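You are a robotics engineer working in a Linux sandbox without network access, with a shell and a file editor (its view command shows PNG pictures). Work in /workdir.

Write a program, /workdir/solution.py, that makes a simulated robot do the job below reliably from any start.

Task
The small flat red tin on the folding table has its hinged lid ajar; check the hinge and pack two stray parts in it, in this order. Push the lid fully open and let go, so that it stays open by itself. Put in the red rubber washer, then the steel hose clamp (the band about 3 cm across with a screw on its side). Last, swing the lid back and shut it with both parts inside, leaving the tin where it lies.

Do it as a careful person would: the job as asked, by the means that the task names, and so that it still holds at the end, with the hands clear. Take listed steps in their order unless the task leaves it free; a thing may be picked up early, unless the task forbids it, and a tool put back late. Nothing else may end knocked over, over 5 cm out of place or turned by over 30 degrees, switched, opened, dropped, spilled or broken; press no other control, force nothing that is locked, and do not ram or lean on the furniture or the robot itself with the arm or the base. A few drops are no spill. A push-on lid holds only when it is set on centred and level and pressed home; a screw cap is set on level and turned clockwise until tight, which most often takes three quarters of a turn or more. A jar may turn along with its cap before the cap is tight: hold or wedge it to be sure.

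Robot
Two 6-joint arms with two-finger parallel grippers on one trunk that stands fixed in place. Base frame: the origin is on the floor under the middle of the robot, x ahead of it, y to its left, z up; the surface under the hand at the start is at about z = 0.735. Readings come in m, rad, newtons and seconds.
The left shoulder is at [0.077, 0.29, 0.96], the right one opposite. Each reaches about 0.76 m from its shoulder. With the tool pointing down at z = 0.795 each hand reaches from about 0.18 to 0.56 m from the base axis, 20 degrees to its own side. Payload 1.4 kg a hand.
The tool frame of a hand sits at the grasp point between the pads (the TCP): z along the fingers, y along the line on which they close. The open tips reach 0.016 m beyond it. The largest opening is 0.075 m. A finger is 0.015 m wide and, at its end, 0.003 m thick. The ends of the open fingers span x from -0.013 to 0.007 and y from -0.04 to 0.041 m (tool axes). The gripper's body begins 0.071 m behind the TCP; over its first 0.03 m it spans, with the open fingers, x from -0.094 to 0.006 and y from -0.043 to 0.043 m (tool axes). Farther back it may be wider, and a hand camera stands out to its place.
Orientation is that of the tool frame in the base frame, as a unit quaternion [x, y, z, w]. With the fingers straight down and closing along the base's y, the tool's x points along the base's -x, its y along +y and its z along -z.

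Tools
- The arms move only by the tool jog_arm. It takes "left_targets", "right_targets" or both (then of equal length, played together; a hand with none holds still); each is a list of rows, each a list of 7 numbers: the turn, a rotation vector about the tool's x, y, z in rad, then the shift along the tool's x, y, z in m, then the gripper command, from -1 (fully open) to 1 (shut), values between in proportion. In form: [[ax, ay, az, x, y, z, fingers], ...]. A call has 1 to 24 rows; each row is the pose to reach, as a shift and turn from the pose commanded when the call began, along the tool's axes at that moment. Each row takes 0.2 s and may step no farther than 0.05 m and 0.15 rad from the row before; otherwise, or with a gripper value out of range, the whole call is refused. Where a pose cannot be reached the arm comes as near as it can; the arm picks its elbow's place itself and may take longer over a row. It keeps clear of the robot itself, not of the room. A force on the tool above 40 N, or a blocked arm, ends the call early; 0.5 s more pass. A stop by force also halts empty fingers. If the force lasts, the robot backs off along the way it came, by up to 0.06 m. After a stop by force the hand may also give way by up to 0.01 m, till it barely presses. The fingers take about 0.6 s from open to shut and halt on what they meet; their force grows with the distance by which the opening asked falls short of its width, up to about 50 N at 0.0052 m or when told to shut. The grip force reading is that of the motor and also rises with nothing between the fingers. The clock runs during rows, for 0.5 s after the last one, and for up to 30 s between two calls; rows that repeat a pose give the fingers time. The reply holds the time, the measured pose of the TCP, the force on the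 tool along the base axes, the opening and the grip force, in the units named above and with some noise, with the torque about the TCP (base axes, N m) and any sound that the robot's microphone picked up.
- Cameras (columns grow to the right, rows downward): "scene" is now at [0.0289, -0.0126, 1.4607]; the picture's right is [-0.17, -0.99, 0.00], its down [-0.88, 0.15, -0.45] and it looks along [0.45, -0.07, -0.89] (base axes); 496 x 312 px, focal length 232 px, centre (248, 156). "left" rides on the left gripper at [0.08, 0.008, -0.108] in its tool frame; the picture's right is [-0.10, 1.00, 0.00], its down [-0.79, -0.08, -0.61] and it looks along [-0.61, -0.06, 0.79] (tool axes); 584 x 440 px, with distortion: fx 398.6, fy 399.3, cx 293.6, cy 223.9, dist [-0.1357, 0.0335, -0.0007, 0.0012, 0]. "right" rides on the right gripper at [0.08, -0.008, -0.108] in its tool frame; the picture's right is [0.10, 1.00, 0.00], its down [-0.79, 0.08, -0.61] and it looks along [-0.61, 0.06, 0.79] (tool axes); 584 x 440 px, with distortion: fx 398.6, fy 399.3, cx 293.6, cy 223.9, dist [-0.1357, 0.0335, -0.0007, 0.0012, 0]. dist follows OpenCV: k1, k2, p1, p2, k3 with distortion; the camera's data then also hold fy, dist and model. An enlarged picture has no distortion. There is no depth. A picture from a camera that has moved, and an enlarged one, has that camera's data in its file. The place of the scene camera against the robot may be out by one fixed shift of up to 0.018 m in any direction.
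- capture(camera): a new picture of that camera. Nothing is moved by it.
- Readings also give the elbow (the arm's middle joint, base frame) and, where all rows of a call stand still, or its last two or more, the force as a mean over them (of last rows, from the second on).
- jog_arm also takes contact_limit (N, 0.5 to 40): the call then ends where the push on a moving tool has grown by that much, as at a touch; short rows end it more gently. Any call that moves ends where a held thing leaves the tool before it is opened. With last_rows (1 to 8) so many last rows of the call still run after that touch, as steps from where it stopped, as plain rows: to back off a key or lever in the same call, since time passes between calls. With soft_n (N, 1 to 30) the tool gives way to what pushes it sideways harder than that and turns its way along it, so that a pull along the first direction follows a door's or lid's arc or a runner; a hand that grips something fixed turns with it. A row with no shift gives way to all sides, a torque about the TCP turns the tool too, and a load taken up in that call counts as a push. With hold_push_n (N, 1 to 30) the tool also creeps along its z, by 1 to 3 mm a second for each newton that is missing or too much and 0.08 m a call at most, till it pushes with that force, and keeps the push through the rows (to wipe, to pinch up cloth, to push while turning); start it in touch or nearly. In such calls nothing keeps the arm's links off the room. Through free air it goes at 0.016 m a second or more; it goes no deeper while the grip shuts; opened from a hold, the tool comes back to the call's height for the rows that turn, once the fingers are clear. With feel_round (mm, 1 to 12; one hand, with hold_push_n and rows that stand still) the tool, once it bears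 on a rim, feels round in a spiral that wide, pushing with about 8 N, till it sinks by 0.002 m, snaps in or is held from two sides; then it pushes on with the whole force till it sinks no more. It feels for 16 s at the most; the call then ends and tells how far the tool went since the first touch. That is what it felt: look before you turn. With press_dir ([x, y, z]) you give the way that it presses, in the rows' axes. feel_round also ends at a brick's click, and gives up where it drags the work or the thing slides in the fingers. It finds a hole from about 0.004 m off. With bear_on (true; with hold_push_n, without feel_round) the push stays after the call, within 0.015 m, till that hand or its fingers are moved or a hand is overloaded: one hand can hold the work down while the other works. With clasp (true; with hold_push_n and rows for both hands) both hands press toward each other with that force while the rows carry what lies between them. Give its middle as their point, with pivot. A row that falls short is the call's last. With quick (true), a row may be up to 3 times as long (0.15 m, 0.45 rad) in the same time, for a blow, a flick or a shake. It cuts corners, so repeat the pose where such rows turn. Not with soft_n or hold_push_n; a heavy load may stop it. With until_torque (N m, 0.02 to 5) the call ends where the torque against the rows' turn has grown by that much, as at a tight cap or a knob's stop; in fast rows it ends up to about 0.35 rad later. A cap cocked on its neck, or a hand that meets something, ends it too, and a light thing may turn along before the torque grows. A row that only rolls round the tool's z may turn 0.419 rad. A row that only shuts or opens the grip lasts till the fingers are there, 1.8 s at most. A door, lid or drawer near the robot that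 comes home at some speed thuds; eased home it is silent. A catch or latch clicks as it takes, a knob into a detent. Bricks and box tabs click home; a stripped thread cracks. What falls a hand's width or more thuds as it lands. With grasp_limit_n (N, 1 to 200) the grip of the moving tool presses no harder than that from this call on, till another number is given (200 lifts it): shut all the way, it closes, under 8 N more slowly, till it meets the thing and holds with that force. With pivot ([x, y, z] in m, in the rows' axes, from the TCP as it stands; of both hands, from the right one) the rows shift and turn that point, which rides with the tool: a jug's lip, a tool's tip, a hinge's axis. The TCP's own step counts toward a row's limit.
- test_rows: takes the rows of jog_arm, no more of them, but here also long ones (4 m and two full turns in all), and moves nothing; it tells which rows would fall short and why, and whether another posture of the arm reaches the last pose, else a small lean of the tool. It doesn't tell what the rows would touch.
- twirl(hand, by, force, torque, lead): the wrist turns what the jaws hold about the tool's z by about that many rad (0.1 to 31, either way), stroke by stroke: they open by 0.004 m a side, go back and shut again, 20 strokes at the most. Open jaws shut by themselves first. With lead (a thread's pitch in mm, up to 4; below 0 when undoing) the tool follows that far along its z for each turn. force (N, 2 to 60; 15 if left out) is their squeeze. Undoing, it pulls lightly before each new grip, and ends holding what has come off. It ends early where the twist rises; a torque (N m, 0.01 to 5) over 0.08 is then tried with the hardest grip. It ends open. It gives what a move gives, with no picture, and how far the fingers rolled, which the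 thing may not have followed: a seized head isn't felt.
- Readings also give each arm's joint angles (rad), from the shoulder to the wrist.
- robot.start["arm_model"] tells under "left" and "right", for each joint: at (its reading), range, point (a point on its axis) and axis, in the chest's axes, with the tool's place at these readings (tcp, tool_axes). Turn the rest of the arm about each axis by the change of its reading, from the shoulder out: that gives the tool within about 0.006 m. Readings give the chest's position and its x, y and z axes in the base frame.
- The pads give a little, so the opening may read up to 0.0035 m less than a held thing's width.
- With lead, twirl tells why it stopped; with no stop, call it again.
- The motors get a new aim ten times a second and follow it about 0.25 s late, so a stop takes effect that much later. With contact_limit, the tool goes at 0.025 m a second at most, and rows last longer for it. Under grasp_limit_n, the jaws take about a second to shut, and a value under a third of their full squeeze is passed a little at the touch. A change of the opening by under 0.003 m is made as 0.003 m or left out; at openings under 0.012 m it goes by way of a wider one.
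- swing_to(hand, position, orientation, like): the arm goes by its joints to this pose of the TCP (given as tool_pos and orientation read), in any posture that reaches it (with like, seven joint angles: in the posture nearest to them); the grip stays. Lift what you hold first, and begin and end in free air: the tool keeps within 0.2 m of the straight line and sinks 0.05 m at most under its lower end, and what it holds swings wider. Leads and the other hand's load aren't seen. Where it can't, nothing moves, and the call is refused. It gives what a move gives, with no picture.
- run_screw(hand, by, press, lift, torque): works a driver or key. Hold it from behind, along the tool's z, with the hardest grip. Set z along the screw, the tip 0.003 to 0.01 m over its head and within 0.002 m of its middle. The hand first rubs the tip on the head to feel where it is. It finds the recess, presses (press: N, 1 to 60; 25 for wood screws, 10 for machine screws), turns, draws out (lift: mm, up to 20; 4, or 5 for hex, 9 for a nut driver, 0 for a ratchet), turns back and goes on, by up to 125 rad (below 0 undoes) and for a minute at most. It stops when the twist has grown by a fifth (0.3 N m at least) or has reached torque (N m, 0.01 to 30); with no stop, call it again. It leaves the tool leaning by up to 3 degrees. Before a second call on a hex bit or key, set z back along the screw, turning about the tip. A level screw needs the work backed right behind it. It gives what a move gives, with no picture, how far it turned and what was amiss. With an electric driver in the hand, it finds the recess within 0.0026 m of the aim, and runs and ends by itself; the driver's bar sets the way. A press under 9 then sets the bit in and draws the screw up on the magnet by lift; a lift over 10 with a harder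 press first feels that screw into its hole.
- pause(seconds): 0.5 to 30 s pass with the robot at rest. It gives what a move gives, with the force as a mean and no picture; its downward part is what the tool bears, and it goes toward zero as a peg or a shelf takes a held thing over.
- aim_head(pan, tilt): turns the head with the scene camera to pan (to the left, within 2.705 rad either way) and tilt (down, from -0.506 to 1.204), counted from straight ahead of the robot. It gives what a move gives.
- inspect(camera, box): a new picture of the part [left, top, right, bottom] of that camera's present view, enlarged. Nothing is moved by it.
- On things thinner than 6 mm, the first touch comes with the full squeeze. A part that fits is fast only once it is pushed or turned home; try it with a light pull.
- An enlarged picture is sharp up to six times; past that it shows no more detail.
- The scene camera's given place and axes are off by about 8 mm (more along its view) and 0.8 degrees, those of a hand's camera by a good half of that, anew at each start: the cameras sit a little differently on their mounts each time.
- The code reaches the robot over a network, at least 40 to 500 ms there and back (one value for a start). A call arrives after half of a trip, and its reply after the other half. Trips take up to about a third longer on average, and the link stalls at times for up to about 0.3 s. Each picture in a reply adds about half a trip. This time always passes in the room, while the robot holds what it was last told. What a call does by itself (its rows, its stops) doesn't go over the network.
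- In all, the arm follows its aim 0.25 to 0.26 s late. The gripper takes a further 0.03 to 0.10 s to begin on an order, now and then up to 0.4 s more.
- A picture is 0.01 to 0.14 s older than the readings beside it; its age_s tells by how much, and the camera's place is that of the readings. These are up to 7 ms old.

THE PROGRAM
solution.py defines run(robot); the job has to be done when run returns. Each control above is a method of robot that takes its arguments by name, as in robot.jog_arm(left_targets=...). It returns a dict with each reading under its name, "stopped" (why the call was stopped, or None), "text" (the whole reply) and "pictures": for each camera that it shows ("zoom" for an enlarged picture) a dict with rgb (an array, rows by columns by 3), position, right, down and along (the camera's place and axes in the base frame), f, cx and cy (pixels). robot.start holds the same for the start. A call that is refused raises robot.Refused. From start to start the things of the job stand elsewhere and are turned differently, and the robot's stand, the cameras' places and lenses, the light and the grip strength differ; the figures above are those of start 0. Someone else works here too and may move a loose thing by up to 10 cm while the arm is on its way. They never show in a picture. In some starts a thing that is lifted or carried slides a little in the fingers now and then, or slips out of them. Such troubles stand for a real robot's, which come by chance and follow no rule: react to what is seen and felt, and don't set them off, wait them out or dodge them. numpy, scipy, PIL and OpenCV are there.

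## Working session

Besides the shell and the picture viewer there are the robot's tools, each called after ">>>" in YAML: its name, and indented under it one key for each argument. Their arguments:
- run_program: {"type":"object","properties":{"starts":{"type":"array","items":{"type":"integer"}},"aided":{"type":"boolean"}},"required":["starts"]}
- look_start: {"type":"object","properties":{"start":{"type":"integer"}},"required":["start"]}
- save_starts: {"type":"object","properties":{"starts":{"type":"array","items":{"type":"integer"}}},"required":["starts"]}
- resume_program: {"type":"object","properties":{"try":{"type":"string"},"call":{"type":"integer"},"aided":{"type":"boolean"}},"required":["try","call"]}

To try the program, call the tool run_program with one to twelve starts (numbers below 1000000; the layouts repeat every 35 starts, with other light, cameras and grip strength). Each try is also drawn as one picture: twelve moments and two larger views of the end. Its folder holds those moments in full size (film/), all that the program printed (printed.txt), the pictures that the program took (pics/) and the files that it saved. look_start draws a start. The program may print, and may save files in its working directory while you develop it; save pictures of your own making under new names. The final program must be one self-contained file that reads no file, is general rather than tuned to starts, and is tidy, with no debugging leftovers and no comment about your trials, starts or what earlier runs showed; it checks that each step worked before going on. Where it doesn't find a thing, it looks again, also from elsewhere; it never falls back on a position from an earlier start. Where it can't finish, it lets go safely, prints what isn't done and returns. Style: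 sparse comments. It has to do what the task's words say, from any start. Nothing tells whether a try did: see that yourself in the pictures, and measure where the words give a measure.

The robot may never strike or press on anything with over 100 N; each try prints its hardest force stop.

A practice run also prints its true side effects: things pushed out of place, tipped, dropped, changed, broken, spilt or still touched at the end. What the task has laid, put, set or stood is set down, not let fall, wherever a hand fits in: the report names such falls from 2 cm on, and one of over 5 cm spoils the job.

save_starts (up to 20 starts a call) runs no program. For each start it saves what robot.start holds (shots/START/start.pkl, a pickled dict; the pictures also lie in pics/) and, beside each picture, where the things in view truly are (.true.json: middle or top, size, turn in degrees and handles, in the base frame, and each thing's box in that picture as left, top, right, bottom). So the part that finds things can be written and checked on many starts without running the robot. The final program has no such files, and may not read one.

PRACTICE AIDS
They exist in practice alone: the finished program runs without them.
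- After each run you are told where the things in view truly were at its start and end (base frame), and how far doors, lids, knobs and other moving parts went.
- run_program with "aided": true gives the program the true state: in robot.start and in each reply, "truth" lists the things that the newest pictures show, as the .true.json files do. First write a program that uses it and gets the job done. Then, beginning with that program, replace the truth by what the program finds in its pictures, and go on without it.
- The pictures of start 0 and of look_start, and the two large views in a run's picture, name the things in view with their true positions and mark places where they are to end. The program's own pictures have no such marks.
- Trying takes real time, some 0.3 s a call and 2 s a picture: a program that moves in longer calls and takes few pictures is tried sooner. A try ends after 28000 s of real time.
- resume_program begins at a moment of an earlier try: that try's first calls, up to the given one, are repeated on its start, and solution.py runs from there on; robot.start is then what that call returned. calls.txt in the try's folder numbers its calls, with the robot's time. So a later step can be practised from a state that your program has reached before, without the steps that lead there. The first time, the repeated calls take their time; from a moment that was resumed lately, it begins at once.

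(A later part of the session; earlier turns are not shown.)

View /workdir/dev/v.png

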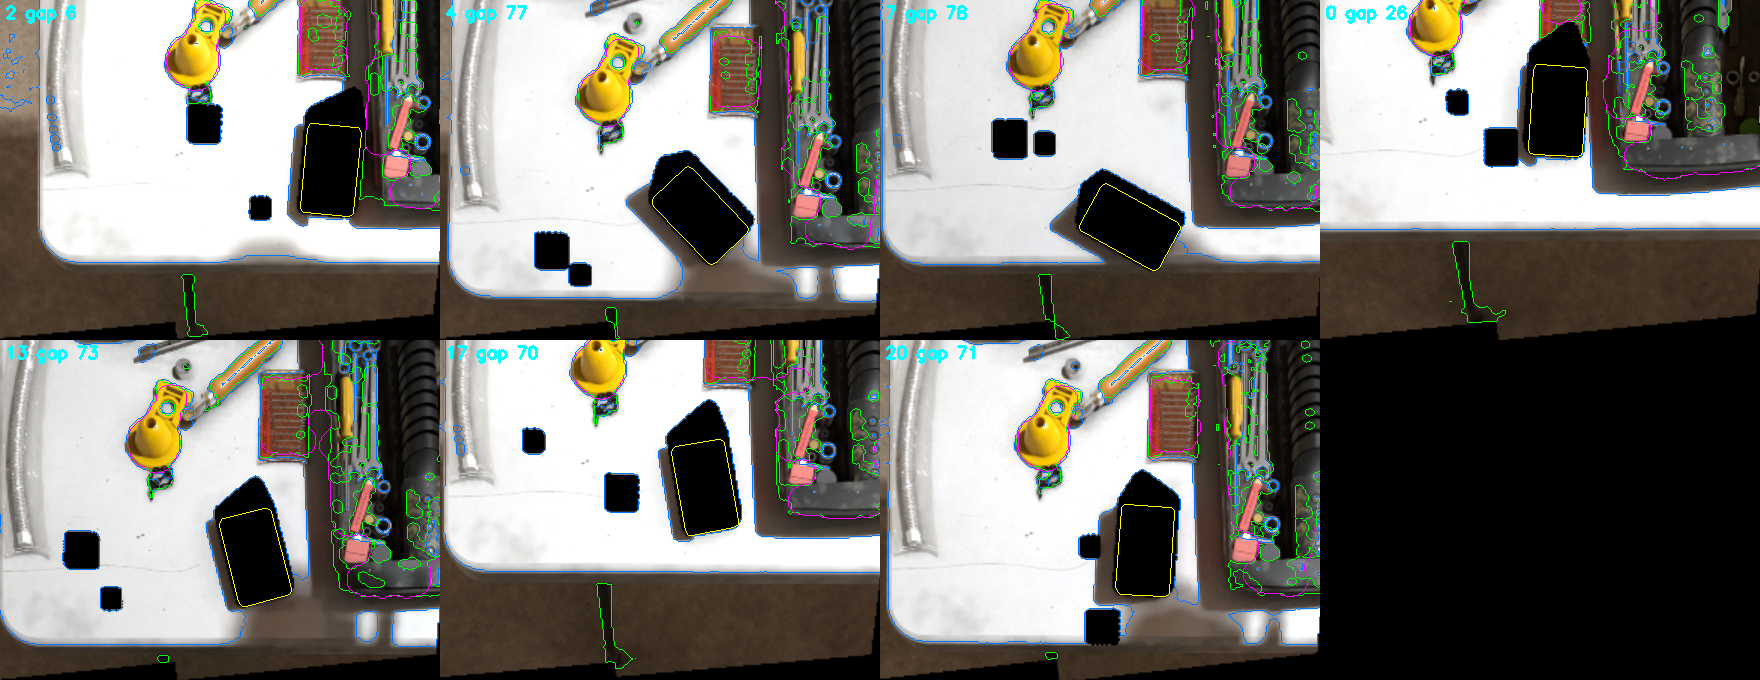

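```bash
cd /workdir && wc -l dev/src/* dev/hook.py dev/x_aided.py && cat dev/src/01_geometry.py dev/src/02_model.py
```

```text
  230 dev/src/01_geometry.py
  276 dev/src/02_model.py
  118 dev/src/03_parts.py
  116 dev/src/04_arm.py
  223 dev/src/05_plan.py
  187 dev/src/06_job.py
   62 dev/hook.py
   29 dev/x_aided.py
 1241 total
"""Open the small red tin, pack the washer and the hose clamp in it, and shut it.

The tin is lighter than its hinge is stiff, so one hand holds it down while the other pushes the lid.
The tin's known outline also serves to calibrate the arms and the cameras.
"""
from dataclasses import dataclass, replace
from itertools import product

import cv2
import numpy as np
from scipy.ndimage import distance_transform_edt, map_coordinates
from scipy.optimize import least_squares
from scipy.spatial.distance import cdist
from scipy.spatial.transform import Rotation

TABLE = 0.735
UP = np.array([0.0, 0.0, 1.0])
DOWN = np.diag([-1.0, 1.0, -1.0])
DEG = np.pi / 180
SIDES = {"left": -1, "right": 1}


class Failed(Exception):
    pass


def turn(vector):
    return Rotation.from_rotvec(np.reshape(vector, (-1, 3))).as_matrix().reshape(*np.shape(vector), 3)


def turn_of(matrix):
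    return Rotation.from_matrix(matrix).as_rotvec()


def dot(a, b):
    return (a * b).sum(-1)


def norm(a):
    return np.linalg.norm(a, axis=-1)


def placed(points, p, R):
    return points @ np.swapaxes(R, -1, -2) + np.asarray(p)[..., None, :]


# ---------------------------------------------------------------- arm and hand geometry

WRIST = np.array([-0.044, 0.0, -0.1663])
UPPER_ARM, FOREARM, CRANK, NECK = 0.264, 0.2523, 0.2402, 0.074
JOINT_LOW = np.array([-1.0, -1.45, 0.50, -1.48, 0.10, -2.0])
JOINT_HIGH = np.array([1.6, 1.95, 2.90, 1.48, 3.04, 2.0])
PARKED = np.array([-0.15, 0.0, 1.65, 1.4, 1.57, 0.0])
DECK_EDGE = np.array([0.14, 0.893])
TIP, WIDEST = 0.0157, 0.075
# x, y, depth behind the fingertips, radius
HAND_BALLS = np.array(
    [[-0.002, 0, 0.008, 0.009], [-0.002, 0, 0.026, 0.011], [-0.017, 0, 0.028, 0.011], [-0.008, 0, 0.052, 0.021],
     [-0.035, 0, 0.055, 0.021], *[[x, y, 0.088, 0.026] for x in (-0.012, -0.044, -0.076) for y in (-0.021, 0.021)],
     [-0.044, 0, 0.12, 0.034], [-0.044, 0, 0.15, 0.034], [-0.044, 0, 0.182, 0.036], [0.005, 0, 0.162, 0.016],
     [0.045, 0, 0.15, 0.016], [0.088, 0, 0.134, 0.025]]) * [1, 1, -1, 1] + [0, 0, TIP, 0]
BALL_RADII = np.r_[HAND_BALLS[:, 3], 0.052, 0.052, [0.042] * 4]


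def shoulder(side):
    return np.array([0.06, -0.3 * side, 0.96])


def joints_for(side, p, R):
    w = p + R @ WRIST - shoulder(side)
    azimuth = np.arctan2(w[..., 1], w[..., 0])
    out = np.stack([np.cos(azimuth), np.sin(azimuth), 0 * azimuth], -1)
    z = R[..., 2]
    pitch = np.arctan2(dot(z, out), z[..., 2]) % (2 * np.pi)
    sway = np.arcsin(np.clip(dot(z, np.cross(UP, out)), -1, 1))
    a, b = norm(w[..., :2]) - 0.02 - NECK * np.sin(pitch), w[..., 2] - NECK * np.cos(pitch)
    bend = np.arccos(np.clip((a * a + b * b - UPPER_ARM**2 - FOREARM**2) / (2 * UPPER_ARM * FOREARM), -1, 1))
    lift = np.arctan2(a, b) - np.arctan2(FOREARM * np.sin(bend), UPPER_ARM + FOREARM * np.cos(bend))
    unrolled = np.cos(pitch)[..., None] * out - np.sin(pitch)[..., None] * UP
    roll = np.arctan2(-dot(unrolled, R[..., 1]), dot(unrolled, R[..., 0]))
    return np.stack([side * azimuth, lift, bend + CRANK, pitch - lift - bend - CRANK,
                     np.pi / 2 - side * sway, side * roll], -1)


def links(side, q):
    """The tool's place and axes, and points along the arm from the wrist motor to the elbow."""
    azimuth = side * q[..., 0]
    out = np.stack([np.cos(azimuth), np.sin(azimuth), 0 * azimuth], -1)

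    def along(angle):
        return np.sin(angle)[..., None] * out + np.cos(angle)[..., None] * UP

    pitch = q[..., 1] + q[..., 2] + q[..., 3]
    elbow = shoulder(side) + 0.02 * out + UPPER_ARM * along(q[..., 1])
    knuckle = elbow + FOREARM * along(q[..., 1] + q[..., 2] - CRANK)
    wrist = knuckle + NECK * along(pitch)
    sway, roll = side * (np.pi / 2 - q[..., 4, None]), side * q[..., 5, None]
    z = np.cos(sway) * along(pitch) + np.sin(sway) * np.cross(UP, out)
    unrolled = along(pitch + np.pi / 2)
    x = np.cos(roll) * unrolled + np.sin(roll) * np.cross(z, unrolled)
    R = np.stack([x, np.cross(z, x), z], -1)
    chain = [wrist - 0.04 * unrolled] + [knuckle + (elbow - knuckle) * t for t in np.linspace(0, 1, 5)]
    return wrist - R @ WRIST, R, np.stack(chain, -2)


def arm_balls(p, R, chain):
    return np.concatenate([placed(HAND_BALLS[:, :3], p, R), chain], -2)


def joint_room(q):
    return np.minimum(q - JOINT_LOW, JOINT_HIGH - q).min(-1)


def finger_thickness(depth):
    return np.interp(depth, [0, 0.028, 0.068], [0.0028, 0.0077, 0.026])


def finger_points(opening, outside=True):
    """Points on the two fingers' outer or inner faces, by turns."""
    points = []
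    for depth in np.r_[np.arange(0, 0.03, 0.003), np.arange(0.03, 0.08, 0.008)]:
        heel = np.interp(depth, [0, 0.052, 0.066], [-0.0042, -0.05, -0.092])
        for x in np.linspace(0.0065, heel, 3 + int(depth / 0.012)):
            y = opening / 2 + outside * finger_thickness(depth)
            points += [[x, -y, TIP - depth], [x, y, TIP - depth]]
    return np.array(points)


def hand_shape(opening):
    """Points on the fingers and their rails, then balls for the motor and the camera, and all their radii."""
    rails = product(np.linspace(-0.094, 0.006, 7), np.linspace(-0.044, 0.044, 5), [TIP - 0.087, TIP - 0.105])
    points = np.vstack([finger_points(opening), list(rails)])
    return np.vstack([points, HAND_BALLS[11:, :3]]), np.r_[np.zeros(len(points)), HAND_BALLS[11:, 3]]


def leaning(settings):
    """Tool axes from rows that begin with the lean about x and y and the turn about the vertical."""
    return turn(settings[..., :3] * [1, 1, 0]) @ turn(settings[..., :3] * UP) @ DOWN


# ---------------------------------------------------------------- the tin
# Its frame: origin under its middle, x along the hinge, y toward the hinge.

TIN_HALF, TIN_HEIGHT, TIN_FLOOR, TIN_CORNER = np.array([0.060, 0.036]), 0.018, 0.004, 0.008
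HINGE, LID_LENGTH, LID_INSIDE, LID_OUTSIDE = np.array([0.0, 0.037, 0.019]), 0.074, -0.005, 0.003
FULLY_OPEN = 130 * DEG
BACK_OFF, LOOK_FROM, LEAD_IN = 0.06, 0.04, 0.012


def rounded_ring(half, inset, z):
    angle = (np.arange(4)[:, None] * np.pi / 2 + np.linspace(0, np.pi / 2, 5)).ravel()
    corner = np.repeat([[1, 1], [-1, 1], [-1, -1], [1, -1]], 5, 0) * (half - TIN_CORNER)
    return np.c_[corner + (TIN_CORNER - inset) * np.c_[np.cos(angle), np.sin(angle)], np.full(20, z)]


BODY_POINTS = np.vstack([rounded_ring(TIN_HALF, i, z) for i, z in [(0.0018, 0), (0, 0.0018), (0, TIN_HEIGHT)]])
LID_POINTS = np.vstack([rounded_ring(TIN_HALF + 0.0008, i, z)
                        for i, z in [(0, 0.0142), (0, 0.0197), (0.0007, 0.0213), (0.0023, 0.022)]])


def lid_axes(angle):
    """Rows: along the hinge, from the hinge to the free edge, out of the lid's top."""
    c, s = np.cos(angle), np.sin(angle)
    return np.array([[1, 0, 0], [0, -c, s], [0, s, c]])


def beyond_wall(points):
    d = np.abs(points[..., :2]) - TIN_HALF + TIN_CORNER
    return norm(np.maximum(d, 0)) + np.minimum(d.max(-1), 0) - TIN_CORNER


def wall_distance(points):
    return np.hypot(beyond_wall(points), np.maximum(points[..., 2] - TIN_HEIGHT, 0))


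def lid_distance(points, first, last):
    """Distance to the space that the lid sweeps between two angles."""
    x, y, z = np.moveaxis(points - HINGE, -1, 0)
    radius, angle = np.hypot(y, z), (np.arctan2(z, -y) + np.pi / 2) % (2 * np.pi) - np.pi / 2
    off = angle - np.clip(angle, min(first, last), max(first, last))
    r, n = radius * np.cos(off), radius * np.sin(off)
    return norm(np.maximum(np.stack([np.abs(x) - TIN_HALF[0] - 0.001, np.maximum(r - LID_LENGTH, -r),
                                     np.maximum(n - LID_OUTSIDE, LID_INSIDE - n)], -1), 0))


@dataclass
class Tin:
    x: float
    y: float
    yaw: float
    lid: float

    @property
    def origin(self):
        return np.array([self.x, self.y, TABLE])

    @property
    def axes(self):
        return turn(UP * self.yaw)

    def world(self, points):
        return points @ self.axes.T + self.origin

    def local(self, points):
        return (points - self.origin) @ self.axes

    def corners(self):
        return self.world(np.vstack([BODY_POINTS, (LID_POINTS - HINGE) @ turn([-self.lid, 0, 0]).T + HINGE]))


@dataclass
class Part:
    """A ring that lies flat. Its place is under its middle; facing is the direction of what sticks out of it."""
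    name: str
    red: bool
    bore: float
    radius: float
    reach: float
    height: float
    jaws: float
    place: np.ndarray = None
    facing: float = 0.0
    in_tin: np.ndarray = None

    def distance(self, points):
        x, y, z = np.moveaxis(points - self.place, -1, 0)
        return np.hypot(np.maximum(np.hypot(x, y) - self.reach, 0), np.maximum(z - self.height, 0))

    def corners(self):
        return self.place + list(product([-self.reach, self.reach], [-self.reach, self.reach], [0, self.height]))
# ---------------------------------------------------------------- pictures and calibration

@dataclass
class View:
    camera: str
    rgb: np.ndarray
    position: np.ndarray
    axes: np.ndarray
    lens: np.ndarray
    dist: np.ndarray
    hidden: np.ndarray = None

    @staticmethod
    def of(camera, picture):
        axes = Rotation.from_matrix(np.c_[picture["right"], picture["down"], picture["along"]]).as_matrix()
        lens = np.array([[picture["f"], 0, picture["cx"]], [0, picture.get("fy", picture["f"]), picture["cy"]], [0, 0, 1]])
        return View(camera, np.asarray(picture["rgb"]), np.array(picture["position"], float), axes, lens,
                    np.array(picture.get("dist", np.zeros(5)), float))

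    def depth(self, points):
        return (points - self.position) @ self.axes[:, 2]

    def project(self, points):
        seen = (points - self.position) @ self.axes
        x, y = np.moveaxis(np.clip(seen[..., :2] / np.maximum(seen[..., 2:], 1e-3), -1.6, 1.6), -1, 0)
        k1, k2, p1, p2, k3 = self.dist
        r = x * x + y * y
        gain = 1 + r * (k1 + r * (k2 + r * k3))
        bent = np.stack([x * gain + 2 * p1 * x * y + p2 * (r + 2 * x * x),
                         y * gain + 2 * p2 * x * y + p1 * (r + 2 * y * y)], -1)
        return bent * np.diag(self.lens)[:2] + self.lens[:2, 2]

    def on_plane(self, pixel, z):
        flat = cv2.undistortPoints(np.array([[pixel]], float), self.lens, self.dist).ravel()
        ray = self.axes @ np.r_[flat, 1]
        return self.position + ray * (z - self.position[2]) / min(ray[2], -0.05)

    def shows(self, pixels):
        return sample(~self.hidden * 1.0, pixels) > 0.99


def sample(image, pixels):
    return map_coordinates(image, [pixels[..., 1], pixels[..., 0]], order=1)


def balanced(rgb, blur):
    image = cv2.GaussianBlur(rgb.astype(np.float32), (0, 0), blur)
    some = image[::4, ::4].reshape(-1, 3)
    grey = some[(some.max(1) < 245) & (some.min(1) > 60) & (some.max(1) < 1.35 * some.min(1))]
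    return image / np.median(grey / grey.mean(1)[:, None], 0) if len(grey) > 50 else image


def redness(image):
    """How red each pixel is: outright, and for its brightness."""
    chroma = image[..., 0] - 2 * image[..., 1] + image[..., 2]
    return chroma, chroma / (image[..., 0] + image[..., 1] + 12)


def fingertip_offset(view):
    """The shift of a hand camera (given in tool axes) that puts the open fingers where its picture shows them."""
    strokes = []
    for s in (-1, 1):
        y, edge = s * WIDEST / 2, [s * (WIDEST / 2 + finger_thickness(d)) for d in (0.002, 0.024)]
        strokes += [([0.0065, edge[0], TIP - 0.002], [0.0065, edge[1], TIP - 0.024], 14, [0, s, 0]),
                    ([0.0065, y + s * 0.0006, TIP], [0.0065, y + s * 0.0022, TIP], 3, UP),
                    ([0.0045, y, TIP], [-0.0032, y, TIP], 6, UP),
                    ([-0.0051, y, TIP - 0.001], [-0.0183, y, TIP - 0.016], 12, [-1, 0, 0])]
    points = np.vstack([np.linspace(a, b, n) for a, b, n, _ in strokes])
    pixels = view.project(points)
    tangent = view.project(points + np.vstack([[np.subtract(b, a) / 20] * n for a, b, n, _ in strokes])) - pixels
    outward = view.project(points + np.vstack([[out] * n for *_, n, out in strokes]) * 0.001) - pixels
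    normal = tangent[:, ::-1] * [1, -1] / norm(tangent)[:, None]
    normal *= np.sign(dot(outward, normal))[:, None]
    grey = cv2.GaussianBlur(view.rgb.astype(np.float32).mean(2), (0, 0), 0.7)
    tried = pixels + np.mgrid[-34:35, -34:35].reshape(2, -1).T[:, None]
    step = np.clip(np.log((sample(grey, tried + 2 * normal) + 15) / (sample(grey, tried - 2 * normal) + 15)), -0.3, 0.6)
    near = np.vstack([tried[step[:, half].sum(1).argmax(), half] for half in np.split(np.arange(len(points)), 2)])
    across = near[:, None] + normal[:, None] * np.linspace(-3, 3, 25)[:, None]
    slope = sample(grey, across + 0.6 * normal[:, None]) - sample(grey, across - 0.6 * normal[:, None])
    found, good = across[np.arange(len(points)), slope.argmax(1)], slope.max(1) > 8
    fit = least_squares(lambda shift: good * dot(view.project(points - shift) - found, normal), np.zeros(3),
                        loss="cauchy", f_scale=0.7, x_scale=0.001)
    return fit.x if (good & (np.abs(fit.fun) < 1)).mean() > 0.8 else None


def outline(view, tin):
    """Points on the tin's silhouette, as weights of its corners, and their outward normals in the picture."""
    corners = view.project(tin.corners()).astype(np.float32)
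    split = len(BODY_POINTS)
    hulls = [cv2.convexHull(corners[a:b], returnPoints=False)[:, 0] + a for a, b in [(0, split), (split, None)]]
    weights, normals = [], []
    for hull, other in (hulls, hulls[::-1]):
        ahead = np.roll(hull, -1)
        side = corners[ahead] - corners[hull]
        run = np.r_[0, np.cumsum(norm(side))]
        at = np.arange(0, run[-1], max(run[-1] / 110, 3))
        k = np.searchsorted(run, at, side="right") - 1
        share = ((at - run[k]) / norm(side[k]))[:, None]
        weight = np.eye(len(corners))[hull[k]] * (1 - share) + np.eye(len(corners))[ahead[k]] * share
        free = [cv2.pointPolygonTest(corners[other], tuple(map(float, p)), True) < -1.5 for p in weight @ corners]
        weights.append(weight[free])
        normals.append((side[k, ::-1] * [1, -1] / norm(side[k])[:, None])[free])
    return np.vstack(weights), np.vstack(normals)


def red_edges(red, pixels, normals, reach):
    offsets = np.arange(-reach - 3, reach + 3.1, 0.5)
    across = pixels[:, None] + normals[:, None] * offsets[:, None]
    chroma, share = sample(red[0], across), sample(red[1], across)
    slope = chroma[:, 5:-7] - chroma[:, 7:-5]
    score = slope * (share[:, 1:-11] > 0.11) * (share[:, 12:] < 0.09)
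    i, j = np.arange(len(pixels)), np.clip(score.argmax(1), 1, score.shape[1] - 2)
    a, b, c = slope[i, j - 1], slope[i, j], slope[i, j + 1]
    good = (score[i, j] > 2.5) & (b >= a) & (b >= c)
    return pixels + normals * (offsets[j + 6] + good * 0.25 * (a - c) / (a - 2 * b + c - 1e-6))[:, None], good


def red_patches(view, red):
    """A third-size picture: 1 where red, 0 where not, in between where an arm hides the table."""
    patches = np.where(view.hidden, 0.4, np.clip((red[1] - 0.07) / 0.1, 0, 1)).astype(np.float32)
    return cv2.resize(patches, None, fx=1 / 3, fy=1 / 3, interpolation=cv2.INTER_AREA)


def match_silhouette(view, patches, tin, reach):
    """How well the tin's silhouette covers red and is edged by other colours, and at what shift in pixels."""
    corners = (view.project(tin.corners()) - 1) / 3
    low = corners.min(0).astype(int) - 5
    size = corners.max(0).astype(int) + 6 - low
    shape = np.zeros(size[::-1], np.float32)
    for part in np.split(np.int32((corners - low) * 16), [len(BODY_POINTS)]):
        cv2.fillConvexPoly(shape, cv2.convexHull(part), 1, shift=4)
    border = cv2.dilate(shape, np.ones((9, 9))) - shape
    reach = int(reach / 3)
    window = cv2.warpAffine(patches, np.c_[np.eye(2), reach - low], tuple(map(int, size + 2 * reach)), borderValue=0.4)
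    score = cv2.matchTemplate(window, shape / shape.sum() - border / border.sum(), cv2.TM_CCORR)
    _, best, _, at = cv2.minMaxLoc(score)
    return best, (np.array(at) - reach) * 3.0


class Model:
    """A Kalman filter over the errors of both arms and the head camera, and the tin's pose."""
    # An arm: joint offsets, shift and turn of its shoulder, turn and shift of its camera.
    ARM_SPREAD = np.r_[np.array([0.3, 0.3, 0.6, 3.6, 3.0, 2.4]) * DEG, np.repeat([0.01, 0.7 * DEG, 0.4 * DEG, 0.004], 3)]
    SLOTS = {"left": np.arange(18), "right": np.arange(18, 36), "scene": np.arange(36, 42), "tin": np.arange(42, 46)}

    def __init__(self, start):
        self.state = np.zeros(46)
        self.spread = np.diag(np.r_[self.ARM_SPREAD, self.ARM_SPREAD, [0.016] * 3, [0.8 * DEG] * 3, [1.0] * 4] ** 2)
        self.mounts = {}
        for name in SIDES:
            view, (p, R) = View.of(name, start["pictures"][name]), read_pose(start, name)
            self.mounts[name] = R.T @ (view.position - p), R.T @ view.axes

    @property
    def tin(self):
        return Tin(*self.state[self.SLOTS["tin"]])

    def doubt_tin(self, shift, yaw, lid):
        self.spread[self.SLOTS["tin"], self.SLOTS["tin"]] += np.array([shift, shift, yaw, lid]) ** 2

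    def true_links(self, name, q, state=None):
        errors, base = (self.state if state is None else state)[self.SLOTS[name]], shoulder(SIDES[name])
        p, R, chain = links(SIDES[name], q + errors[:6])
        tilt, shift = turn(errors[9:12]), base + errors[6:9]
        return (p - base) @ tilt.T + shift, tilt @ R, (chain - base) @ tilt.T + shift

    def joints(self, name, p, R):
        errors, base = self.state[self.SLOTS[name]], shoulder(SIDES[name])
        tilt = turn(errors[9:12])
        return joints_for(SIDES[name], (p - base - errors[6:9]) @ tilt + base, tilt.T @ R) - errors[:6]

    def balls(self, name, q):
        return arm_balls(*self.true_links(name, q))

    def corrected(self, view, state=None):
        errors = (self.state if state is None else state)[self.SLOTS[view.camera]]
        if view.camera == "scene":
            return replace(view, position=view.position + errors[:3], axes=view.axes @ turn(errors[3:]))
        place, axes = self.mounts[view.camera]
        R = view.axes @ axes.T
        p, R, _ = self.true_links(view.camera, joints_for(SIDES[view.camera], view.position - R @ place, R), state)
        twist = turn(errors[12:15])
        return replace(view, position=p + R @ (TIP * UP + twist @ (place + errors[15:] - TIP * UP)), axes=R @ twist @ axes)

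    def learn_mount(self, views):
        name = views[0].camera
        place, axes = self.mounts[name]
        offset = fingertip_offset(replace(views[0], position=place, axes=axes, rgb=np.max([v.rgb for v in views], 0)))
        if offset is not None:
            slots = self.SLOTS[name][15:]
            gain = self.spread[:, slots] @ np.linalg.inv(self.spread[np.ix_(slots, slots)] + np.eye(3) * 0.0007**2)
            self.state = self.state + gain @ (offset - self.state[slots])
            self.spread = self.spread - gain @ self.spread[slots]
        return offset is not None

    def fit(self, view, red, guess, shift):
        """Fit the tin's outline, starting from a guess shifted in the picture: share matched, state, spread."""
        slack = np.repeat([0.003 * norm(self.corrected(view).position - guess.origin), 0.15 * DEG], 3)
        prior = np.r_[self.state, np.zeros(6)]
        prior[self.SLOTS["tin"][2]] += 2 * np.pi * round((guess.yaw - self.tin.yaw) / (2 * np.pi))
        stiffness = np.diag(np.r_[np.zeros(46), slack**-2])
        stiffness[:46, :46] = np.linalg.inv(self.spread)
        x = prior.copy()
        x[self.SLOTS["tin"]] = guess.x, guess.y, guess.yaw, guess.lid
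        free = np.r_[self.SLOTS[view.camera], self.SLOTS["tin"], 46:52]

        def setting(x):
            seen = self.corrected(view, x)
            seen = replace(seen, position=seen.position + x[46:49], axes=seen.axes @ turn(x[49:]))
            return seen, Tin(*x[self.SLOTS["tin"]])

        def pixels_at(x):
            seen, tin = setting(x)
            return seen.project(weights @ tin.corners())

        for reach in (0, 14, 10, 7, 5, 3, 3):
            weights, normals = outline(*setting(x))
            pixels = pixels_at(x)
            found, good = red_edges(red, pixels, normals, reach) if reach else (pixels + shift, True)
            shown = view.shows(found + 3 * normals) & view.shows(found - 3 * normals)
            if shown.sum() < 40:
                return 0.0, None, None
            slopes = np.zeros((len(pixels), 52))
            slopes[:, free] = np.array([dot(pixels_at(x + step) - pixels, normals) for step in np.eye(52)[free] * 1e-5]).T / 1e-5
            miss, step = dot(found - pixels, normals), np.zeros(52)
            for scale in (2.0, 1.0, 0.5, 0.25):
                left = miss - slopes @ step
                trust = good * shown / (1 + (left / max(scale * reach, 0.7)) ** 2) if reach else shown / 50
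                information = stiffness + slopes.T @ (slopes * trust[:, None])
                step = np.linalg.solve(information, slopes.T @ (trust * miss) - stiffness @ (x - prior))
            x = x + step
        matched = (good & shown & (np.abs(miss - slopes @ step) < 1.2)).sum() / shown.sum()
        plausible = (x - prior) @ stiffness @ (x - prior) < 45
        return matched * plausible, x[:46], np.linalg.inv(information)[:46, :46]

    def accept(self, view, red, guesses):
        matched, state, spread = max((self.fit(view, red, *guess) for guess in guesses), key=lambda fit: fit[0],
                                     default=(0, None, None))
        if matched > 0.6:
            self.state, self.spread = state, spread
        return matched > 0.6

    def track_tin(self, view):
        """Update from a picture of the tin near where it is believed to be."""
        seen, red, tin = self.corrected(view), redness(balanced(view.rgb, 0.8)), self.tin
        patches, doubt = red_patches(view, red), 2 * np.sqrt(self.spread[-1, -1])
        lids = [tin.lid] + [lid for lid in np.arange(0, 131, 10) * DEG if abs(lid - tin.lid) < doubt]
        matches = [(*match_silhouette(seen, patches, replace(tin, lid=lid), 110), lid) for lid in lids]
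        matches.sort(key=lambda match: -match[0])
        return self.accept(view, red, [(replace(tin, lid=lid), shift) for _, shift, lid in matches[:2]])

    def search_tin(self, view, lids):
        """Try every red patch of the right size as the tin, turned any way."""
        seen, red = self.corrected(view), redness(balanced(view.rgb, 0.8))
        patches = red_patches(view, red)
        thick = cv2.morphologyEx(np.uint8(patches > 0.6), cv2.MORPH_OPEN, np.ones((3, 3), np.uint8))
        _, _, boxes, middles = cv2.connectedComponentsWithStats(thick)
        matches = []
        for box, middle in zip(boxes[1:], middles[1:] * 3 + 1):
            spot = seen.on_plane(middle, TABLE + 0.025)
            scale = seen.lens[0, 0] / seen.depth(spot)
            if box[4] * 9 / scale**2 < 0.002 or norm(spot[:2]) > 0.7:
                continue
            for yaw, lid in product(np.arange(0, 360, 10) * DEG, lids):
                score, shift = match_silhouette(seen, patches, Tin(*spot[:2], yaw, lid), 0.08 * scale)
                matches.append((score, Tin(*seen.on_plane(middle + shift, spot[2])[:2], yaw, lid)))
        guesses = []
        for _, tin in sorted(matches, key=lambda match: -match[0]):
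            if len(guesses) < 6 and all(norm(tin.corners() - other.corners()).max() > 0.035 for other, _ in guesses):
                guesses.append((tin, np.zeros(2)))
        before = self.spread.copy()
        self.doubt_tin(1.0, 4.0, 1.0)
        if not self.accept(view, red, guesses):
            self.spread = before
            return False
        return True
```

```bash
cd /workdir && cat dev/src/03_parts.py dev/src/04_arm.py
```

```text
# ---------------------------------------------------------------- finding the parts

CELL = 0.0005


def overhead(view, points):
    """The picture as it falls on a grid of points, and where it shows them."""
    pixels = view.project(points).astype(np.float32)
    shown = cv2.remap(np.uint8(~view.hidden), pixels, None, cv2.INTER_NEAREST) > 0
    return cv2.remap(balanced(view.rgb, 0.6), pixels, None, cv2.INTER_LINEAR, borderMode=cv2.BORDER_REPLICATE), shown


def level_grid(middle, half, cell):
    steps = np.arange(-round(half / cell), round(half / cell) + 1) * cell
    return middle + np.stack(np.meshgrid(steps, steps, [0.0], indexing="ij"), -1)[:, :, 0]


def edge_field(image):
    """Edge normals as complex numbers of twice their angle, of near unit size in light and shadow alike."""
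    dx, dy = np.gradient(np.log(cv2.GaussianBlur(image, (0, 0), 0.8) + 20), axis=(0, 1))
    slope = dx + 1j * dy
    return (slope**2).sum(-1) / ((np.abs(slope) ** 2).sum(-1) + 0.02**2)


def edge_match(field, points, normals):
    """For each middle, how well edges run through these points (complex, in metres) across these normals."""
    kernel = np.zeros((101, 101), complex)
    cells = np.round(np.array([points.real, points.imag]) / CELL).astype(int) + 50
    np.add.at(kernel, tuple(np.clip(cells, 0, 100)), normals**2 / len(points))
    return cv2.filter2D(field.real, -1, kernel.real.astype(np.float32)) + cv2.filter2D(field.imag, -1, kernel.imag.astype(np.float32))


def ring_map(view, part, middle, half):
    """How much each point round the middle looks like the part lying there: grid, score, edges."""
    grid = level_grid(middle + part.height * UP, half, CELL)
    image, shown = overhead(view, grid)
    field = edge_field(image) * shown
    eye = view.position - middle
    foot, ring = part.height * complex(*eye[:2]) / eye[2], np.exp(2j * np.pi * np.arange(120) / 120)
    near = ring[(ring / foot).real > 0.2 / abs(foot)]
    far = ring[np.abs(part.bore * ring + foot) < part.bore - 0.001]
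    arcs = [(0, part.radius, ring), (0, part.bore, ring[::2]), (foot, part.radius, near[::2]), (foot, part.bore, far[::2])]
    score = edge_match(field, np.concatenate([at + r * arc for at, r, arc in arcs]), np.concatenate([arc for *_, arc in arcs]))
    distance = norm(level_grid(np.zeros(3), 0.015, CELL))
    face = np.float32(np.abs(distance - (part.radius + part.bore) / 2) < max((part.radius - part.bore) / 3, CELL))
    red = cv2.filter2D(np.clip(redness(image)[1] / 0.15, 0, 1), -1, face / face.sum())
    return grid, score * (red if part.red else 1 - 0.7 * red), field


def housing_match(field, part, at):
    """How plainly a screw housing sticks out of the ring at this cell, and which way."""
    side, across = np.linspace(part.radius + 0.001, part.reach - 0.0015, 10), np.linspace(-0.006, 0.006, 14)
    points = np.r_[side + 0.0068j, side - 0.0068j, part.reach - 0.0012 + 1j * across]
    turns = np.exp(1j * np.arange(0, 360, 5) * DEG)[:, None]
    cells = turns * points / CELL + complex(*at)
    found = map_coordinates(field, [cells.real, cells.imag], order=1)
    score = (found / (turns * np.repeat([1j, 1], [20, 14])) ** 2).real.mean(1)
    return score.max(), np.angle(turns[score.argmax(), 0])


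def sightings(view, part, middle, half):
    """The likeliest places of the part in a calibrated view, as (score, place, facing), the best first."""
    grid, score, _ = ring_map(view, part, middle, half + 0.02)
    peaks = np.argwhere((score == cv2.dilate(score, np.ones((21, 21)))) & (score > 0.15))
    found = []
    for peak in sorted(peaks, key=lambda peak: -score[tuple(peak)])[:8]:
        close, fine, field = ring_map(view, part, grid[tuple(peak)] - part.height * UP, 0.034)
        at = np.array(np.unravel_index(fine[52:-52, 52:-52].argmax(), (len(fine) - 104,) * 2)) + 52
        housing, facing = housing_match(field, part, at) if part.reach > part.radius else (fine[tuple(at)], 0.0)
        found.append((0.65 * fine[tuple(at)] + 0.35 * housing, close[tuple(at)] - part.height * UP, facing))
    return sorted(found, key=lambda sighting: -sighting[0])


def disc(diameter, cell):
    return cv2.getStructuringElement(cv2.MORPH_ELLIPSE, (int(diameter / cell) | 1,) * 2)


class Ground:
    """A map of the table within reach: where it is bare, and how high other things on it may stand."""
    CELL = 0.002
    GRID = level_grid(np.array([0.45, 0.0, TABLE]), 0.45, CELL)

    def __init__(self):
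        self.colours = np.full(self.GRID.shape, np.nan)

    def add(self, view, known):
        """Take in what a calibrated view shows, but for the things with these corners."""
        hidden = np.uint8(view.hidden)
        for corners in known:
            hull = cv2.convexHull(np.int32(view.project(corners)))
            cv2.polylines(cv2.fillConvexPoly(hidden, hull, 1), [hull], True, 1, 7)
        image, shown = overhead(replace(view, hidden=hidden > 0), self.GRID)
        self.colours[shown] = image[shown]

    def classify(self):
        seen = np.isfinite(self.colours[..., 0])
        colours = np.nan_to_num(self.colours) + 1
        light = colours.mean(-1) / np.percentile(colours.mean(-1)[seen], 85)
        tint = 1 - colours.min(-1) / colours.max(-1)
        # Shadows on the table are warm in tone and never quite black.
        cold = colours[..., 0] < 1.07 * colours[..., 2]
        dark = seen & ((light < 0.15) | (light < 0.42) & cold)
        things = np.uint8(dark | seen & (tint > 0.55) & (colours.max(-1) > 70))
        things = cv2.morphologyEx(cv2.medianBlur(things, 3), cv2.MORPH_CLOSE, disc(0.01, self.CELL))
        solid = cv2.morphologyEx(things, cv2.MORPH_CLOSE, disc(0.03, self.CELL))
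        wide = cv2.morphologyEx(solid, cv2.MORPH_OPEN, disc(0.04, self.CELL))
        self.levels = [(0.012, self.beyond(things)), (0.048, self.beyond(wide))]
        self.inside_bare = -self.beyond(cv2.morphologyEx(np.uint8(seen & (light > 0.55) & (tint < 0.25)), cv2.MORPH_CLOSE, disc(0.01, self.CELL)))

    def beyond(self, mask):
        return self.CELL * (distance_transform_edt(mask == 0) - distance_transform_edt(mask))

    def at(self, field, points):
        return map_coordinates(field, np.moveaxis((points - self.GRID[0, 0])[..., :2] / self.CELL, -1, 0), order=1, mode="nearest")

    def clearance(self, points):
        gaps = [np.array([self.at(field, points), points[..., 2] - TABLE - height]) for height, field in self.levels]
        return np.min([np.hypot(*np.maximum(gap, 0)) + np.minimum(gap.max(0), 0) for gap in gaps], 0)
# ---------------------------------------------------------------- moving the arms

def read_pose(reply, name):
    return np.array(reply[name + "_tool_pos"]), Rotation.from_quat(reply[name + "_orientation"]).as_matrix()


class Arm:
    """Moves one arm through true poses, leading each joint by what its friction holds back."""
    FRICTION = np.array([0.003, 0.011, 0.007, 0.005, 0.004, 0.004])
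    STIFFNESS = np.array([80, 80, 80, 10, 10, 10])

    def __init__(self, robot, model, name):
        self.robot, self.model, self.name, self.side = robot, model, name, SIDES[name]
        self.read(robot.start)
        self.command, self.grip = self.q, -1.0

    def read(self, reply):
        self.q = joints_for(self.side, *read_pose(reply, self.name))
        self.opening = reply[self.name + "_grip_width"]

    @property
    def pose(self):
        return self.model.true_links(self.name, self.q)[:2]

    def joints(self, p, R):
        return self.model.joints(self.name, p, R)

    def jog(self, rows, **options):
        try:
            reply = self.robot.jog_arm(**{self.name + "_targets": np.asarray(rows, float).tolist()}, **options)
        except self.robot.Refused as refusal:
            raise Failed(f"a move was refused ({refusal})") from refusal
        self.read(reply)
        return reply

    def follow(self, path, pressing=False, **options):
        """Go through rows of joint readings. When pressing, the command may stay beyond what the tool touches."""
        lead, commands = self.command - self.q, []
        for step, q in zip(np.diff(np.vstack([self.q, path]), axis=0), path):
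            lead = np.clip(lead + 6 * step, -self.FRICTION, self.FRICTION)
            commands.append(q + lead)
        for first in range(0, len(commands), 24):
            p0, R0, _ = links(self.side, self.command)
            chunk = np.array(commands[first:first + 24])
            p, R, _ = links(self.side, chunk)
            reply = self.jog(np.c_[turn_of(R0.T @ R), (p - p0) @ R0, np.full(len(chunk), self.grip)], **options)
            self.command = self.q if reply["stopped"] else chunk[-1]
            if reply["stopped"]:
                raise Failed(f"the {self.name} arm was stopped ({reply['stopped']})")
        if not pressing:
            self.command = self.q + np.clip(self.command - self.q, -self.FRICTION, self.FRICTION)

    def line(self, p, R, step, start=None):
        p0, R0 = start or self.pose
        angle = turn_of(R0.T @ R)
        count = int(max(norm(p - p0) / step, norm(angle) / 0.09)) + 1
        share = np.arange(1, count + 1)[:, None] / count
        return self.joints(p0 + share * (p - p0), R0 @ turn(share * angle))

    def glide(self, p, R, step=0.015, **options):
        self.follow(self.line(p, R, step), **options)

    def settle(self, p, R, within=0.0012):
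        for _ in range(4):
            if norm(self.pose[0] - p) < within:
                return
            self.glide(p, R, 0.01)
        if norm(self.pose[0] - p) > 0.005:
            raise Failed(f"the {self.name} hand did not get to its place")

    def loaded(self, q, force):
        """The command that bears down with this force at a posture, so that the soft joints don't creep sideways."""
        p, R, _ = links(self.side, q + np.vstack([np.zeros(6), np.eye(6) * 1e-4]))
        tip = (p + TIP * R[..., 2])[:, 2]
        return q - force * (tip[1:] - tip[0]) / 1e-4 / self.STIFFNESS

    def press(self, p, R, force):
        path = self.line(p, R, 0.004)
        self.follow(np.vstack([path, np.linspace(path[-1], self.loaded(path[-1], force), 3)[1:]]), pressing=True)

    def back_off(self):
        p, R = self.pose
        self.glide(p - BACK_OFF * R[:, 2], R, 0.012)

    def raised(self, q, height):
        """The posture, as straight above this one as can be, that has the whole hand that high over the table."""
        steps = [[0, lift, bend, -lift - bend, 0, 0] for lift, bend in product(np.arange(-30, 6) * 0.04, np.arange(-30, 16) * 0.04)]
        options = np.vstack([q, np.clip(q + steps, JOINT_LOW + 0.02, JOINT_HIGH - 0.02)])
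        balls = self.model.balls(self.name, options)
        lacking = np.maximum(TABLE + height - (balls[..., 2] - BALL_RADII).min(-1), 0)
        return options[np.argmin(20 * lacking + norm(balls[:, 0, :2] - balls[0, 0, :2]) + 0.04 * norm(options - q))]

    def route(self, start, stops):
        path = [start]
        for stop in stops:
            p, R, _ = links(self.side, np.linspace(path[-1], stop, 20))
            turned = norm(turn_of(np.swapaxes(R[:-1], 1, 2) @ R[1:]))
            count = int(19 * max(norm(np.diff(p, axis=0)).max() / 0.03, turned.max() / 0.11)) + 1
            if np.abs(stop - path[-1]).max() > 1e-6:
                path += list(np.linspace(path[-1], stop, count + 1)[1:])
        return np.array(path[1:] or path)

    def travel(self, q, height=0.13):
        """Swing by the joints to a posture, keeping over whatever stands on the table."""
        if np.abs(q - self.q).max() < 0.03:
            return
        if min(q[0], self.q[0]) < 0.2:
            height = max(height, 0.23)
        first, last = self.raised(self.q, height), self.raised(q, height)
        self.follow(self.route(self.q, [first, self.raised((first + last) / 2, height), last, q]))
        if np.abs(q - self.q).max() > 0.1:
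            raise Failed(f"the {self.name} arm did not get through")

    def set_opening(self, opening, **options):
        self.grip = float(np.clip(1 - 2 * opening / WIDEST, -1, 1))
        return self.jog([[0, 0, 0, 0, 0, 0, self.grip]] * 3, **options)
```

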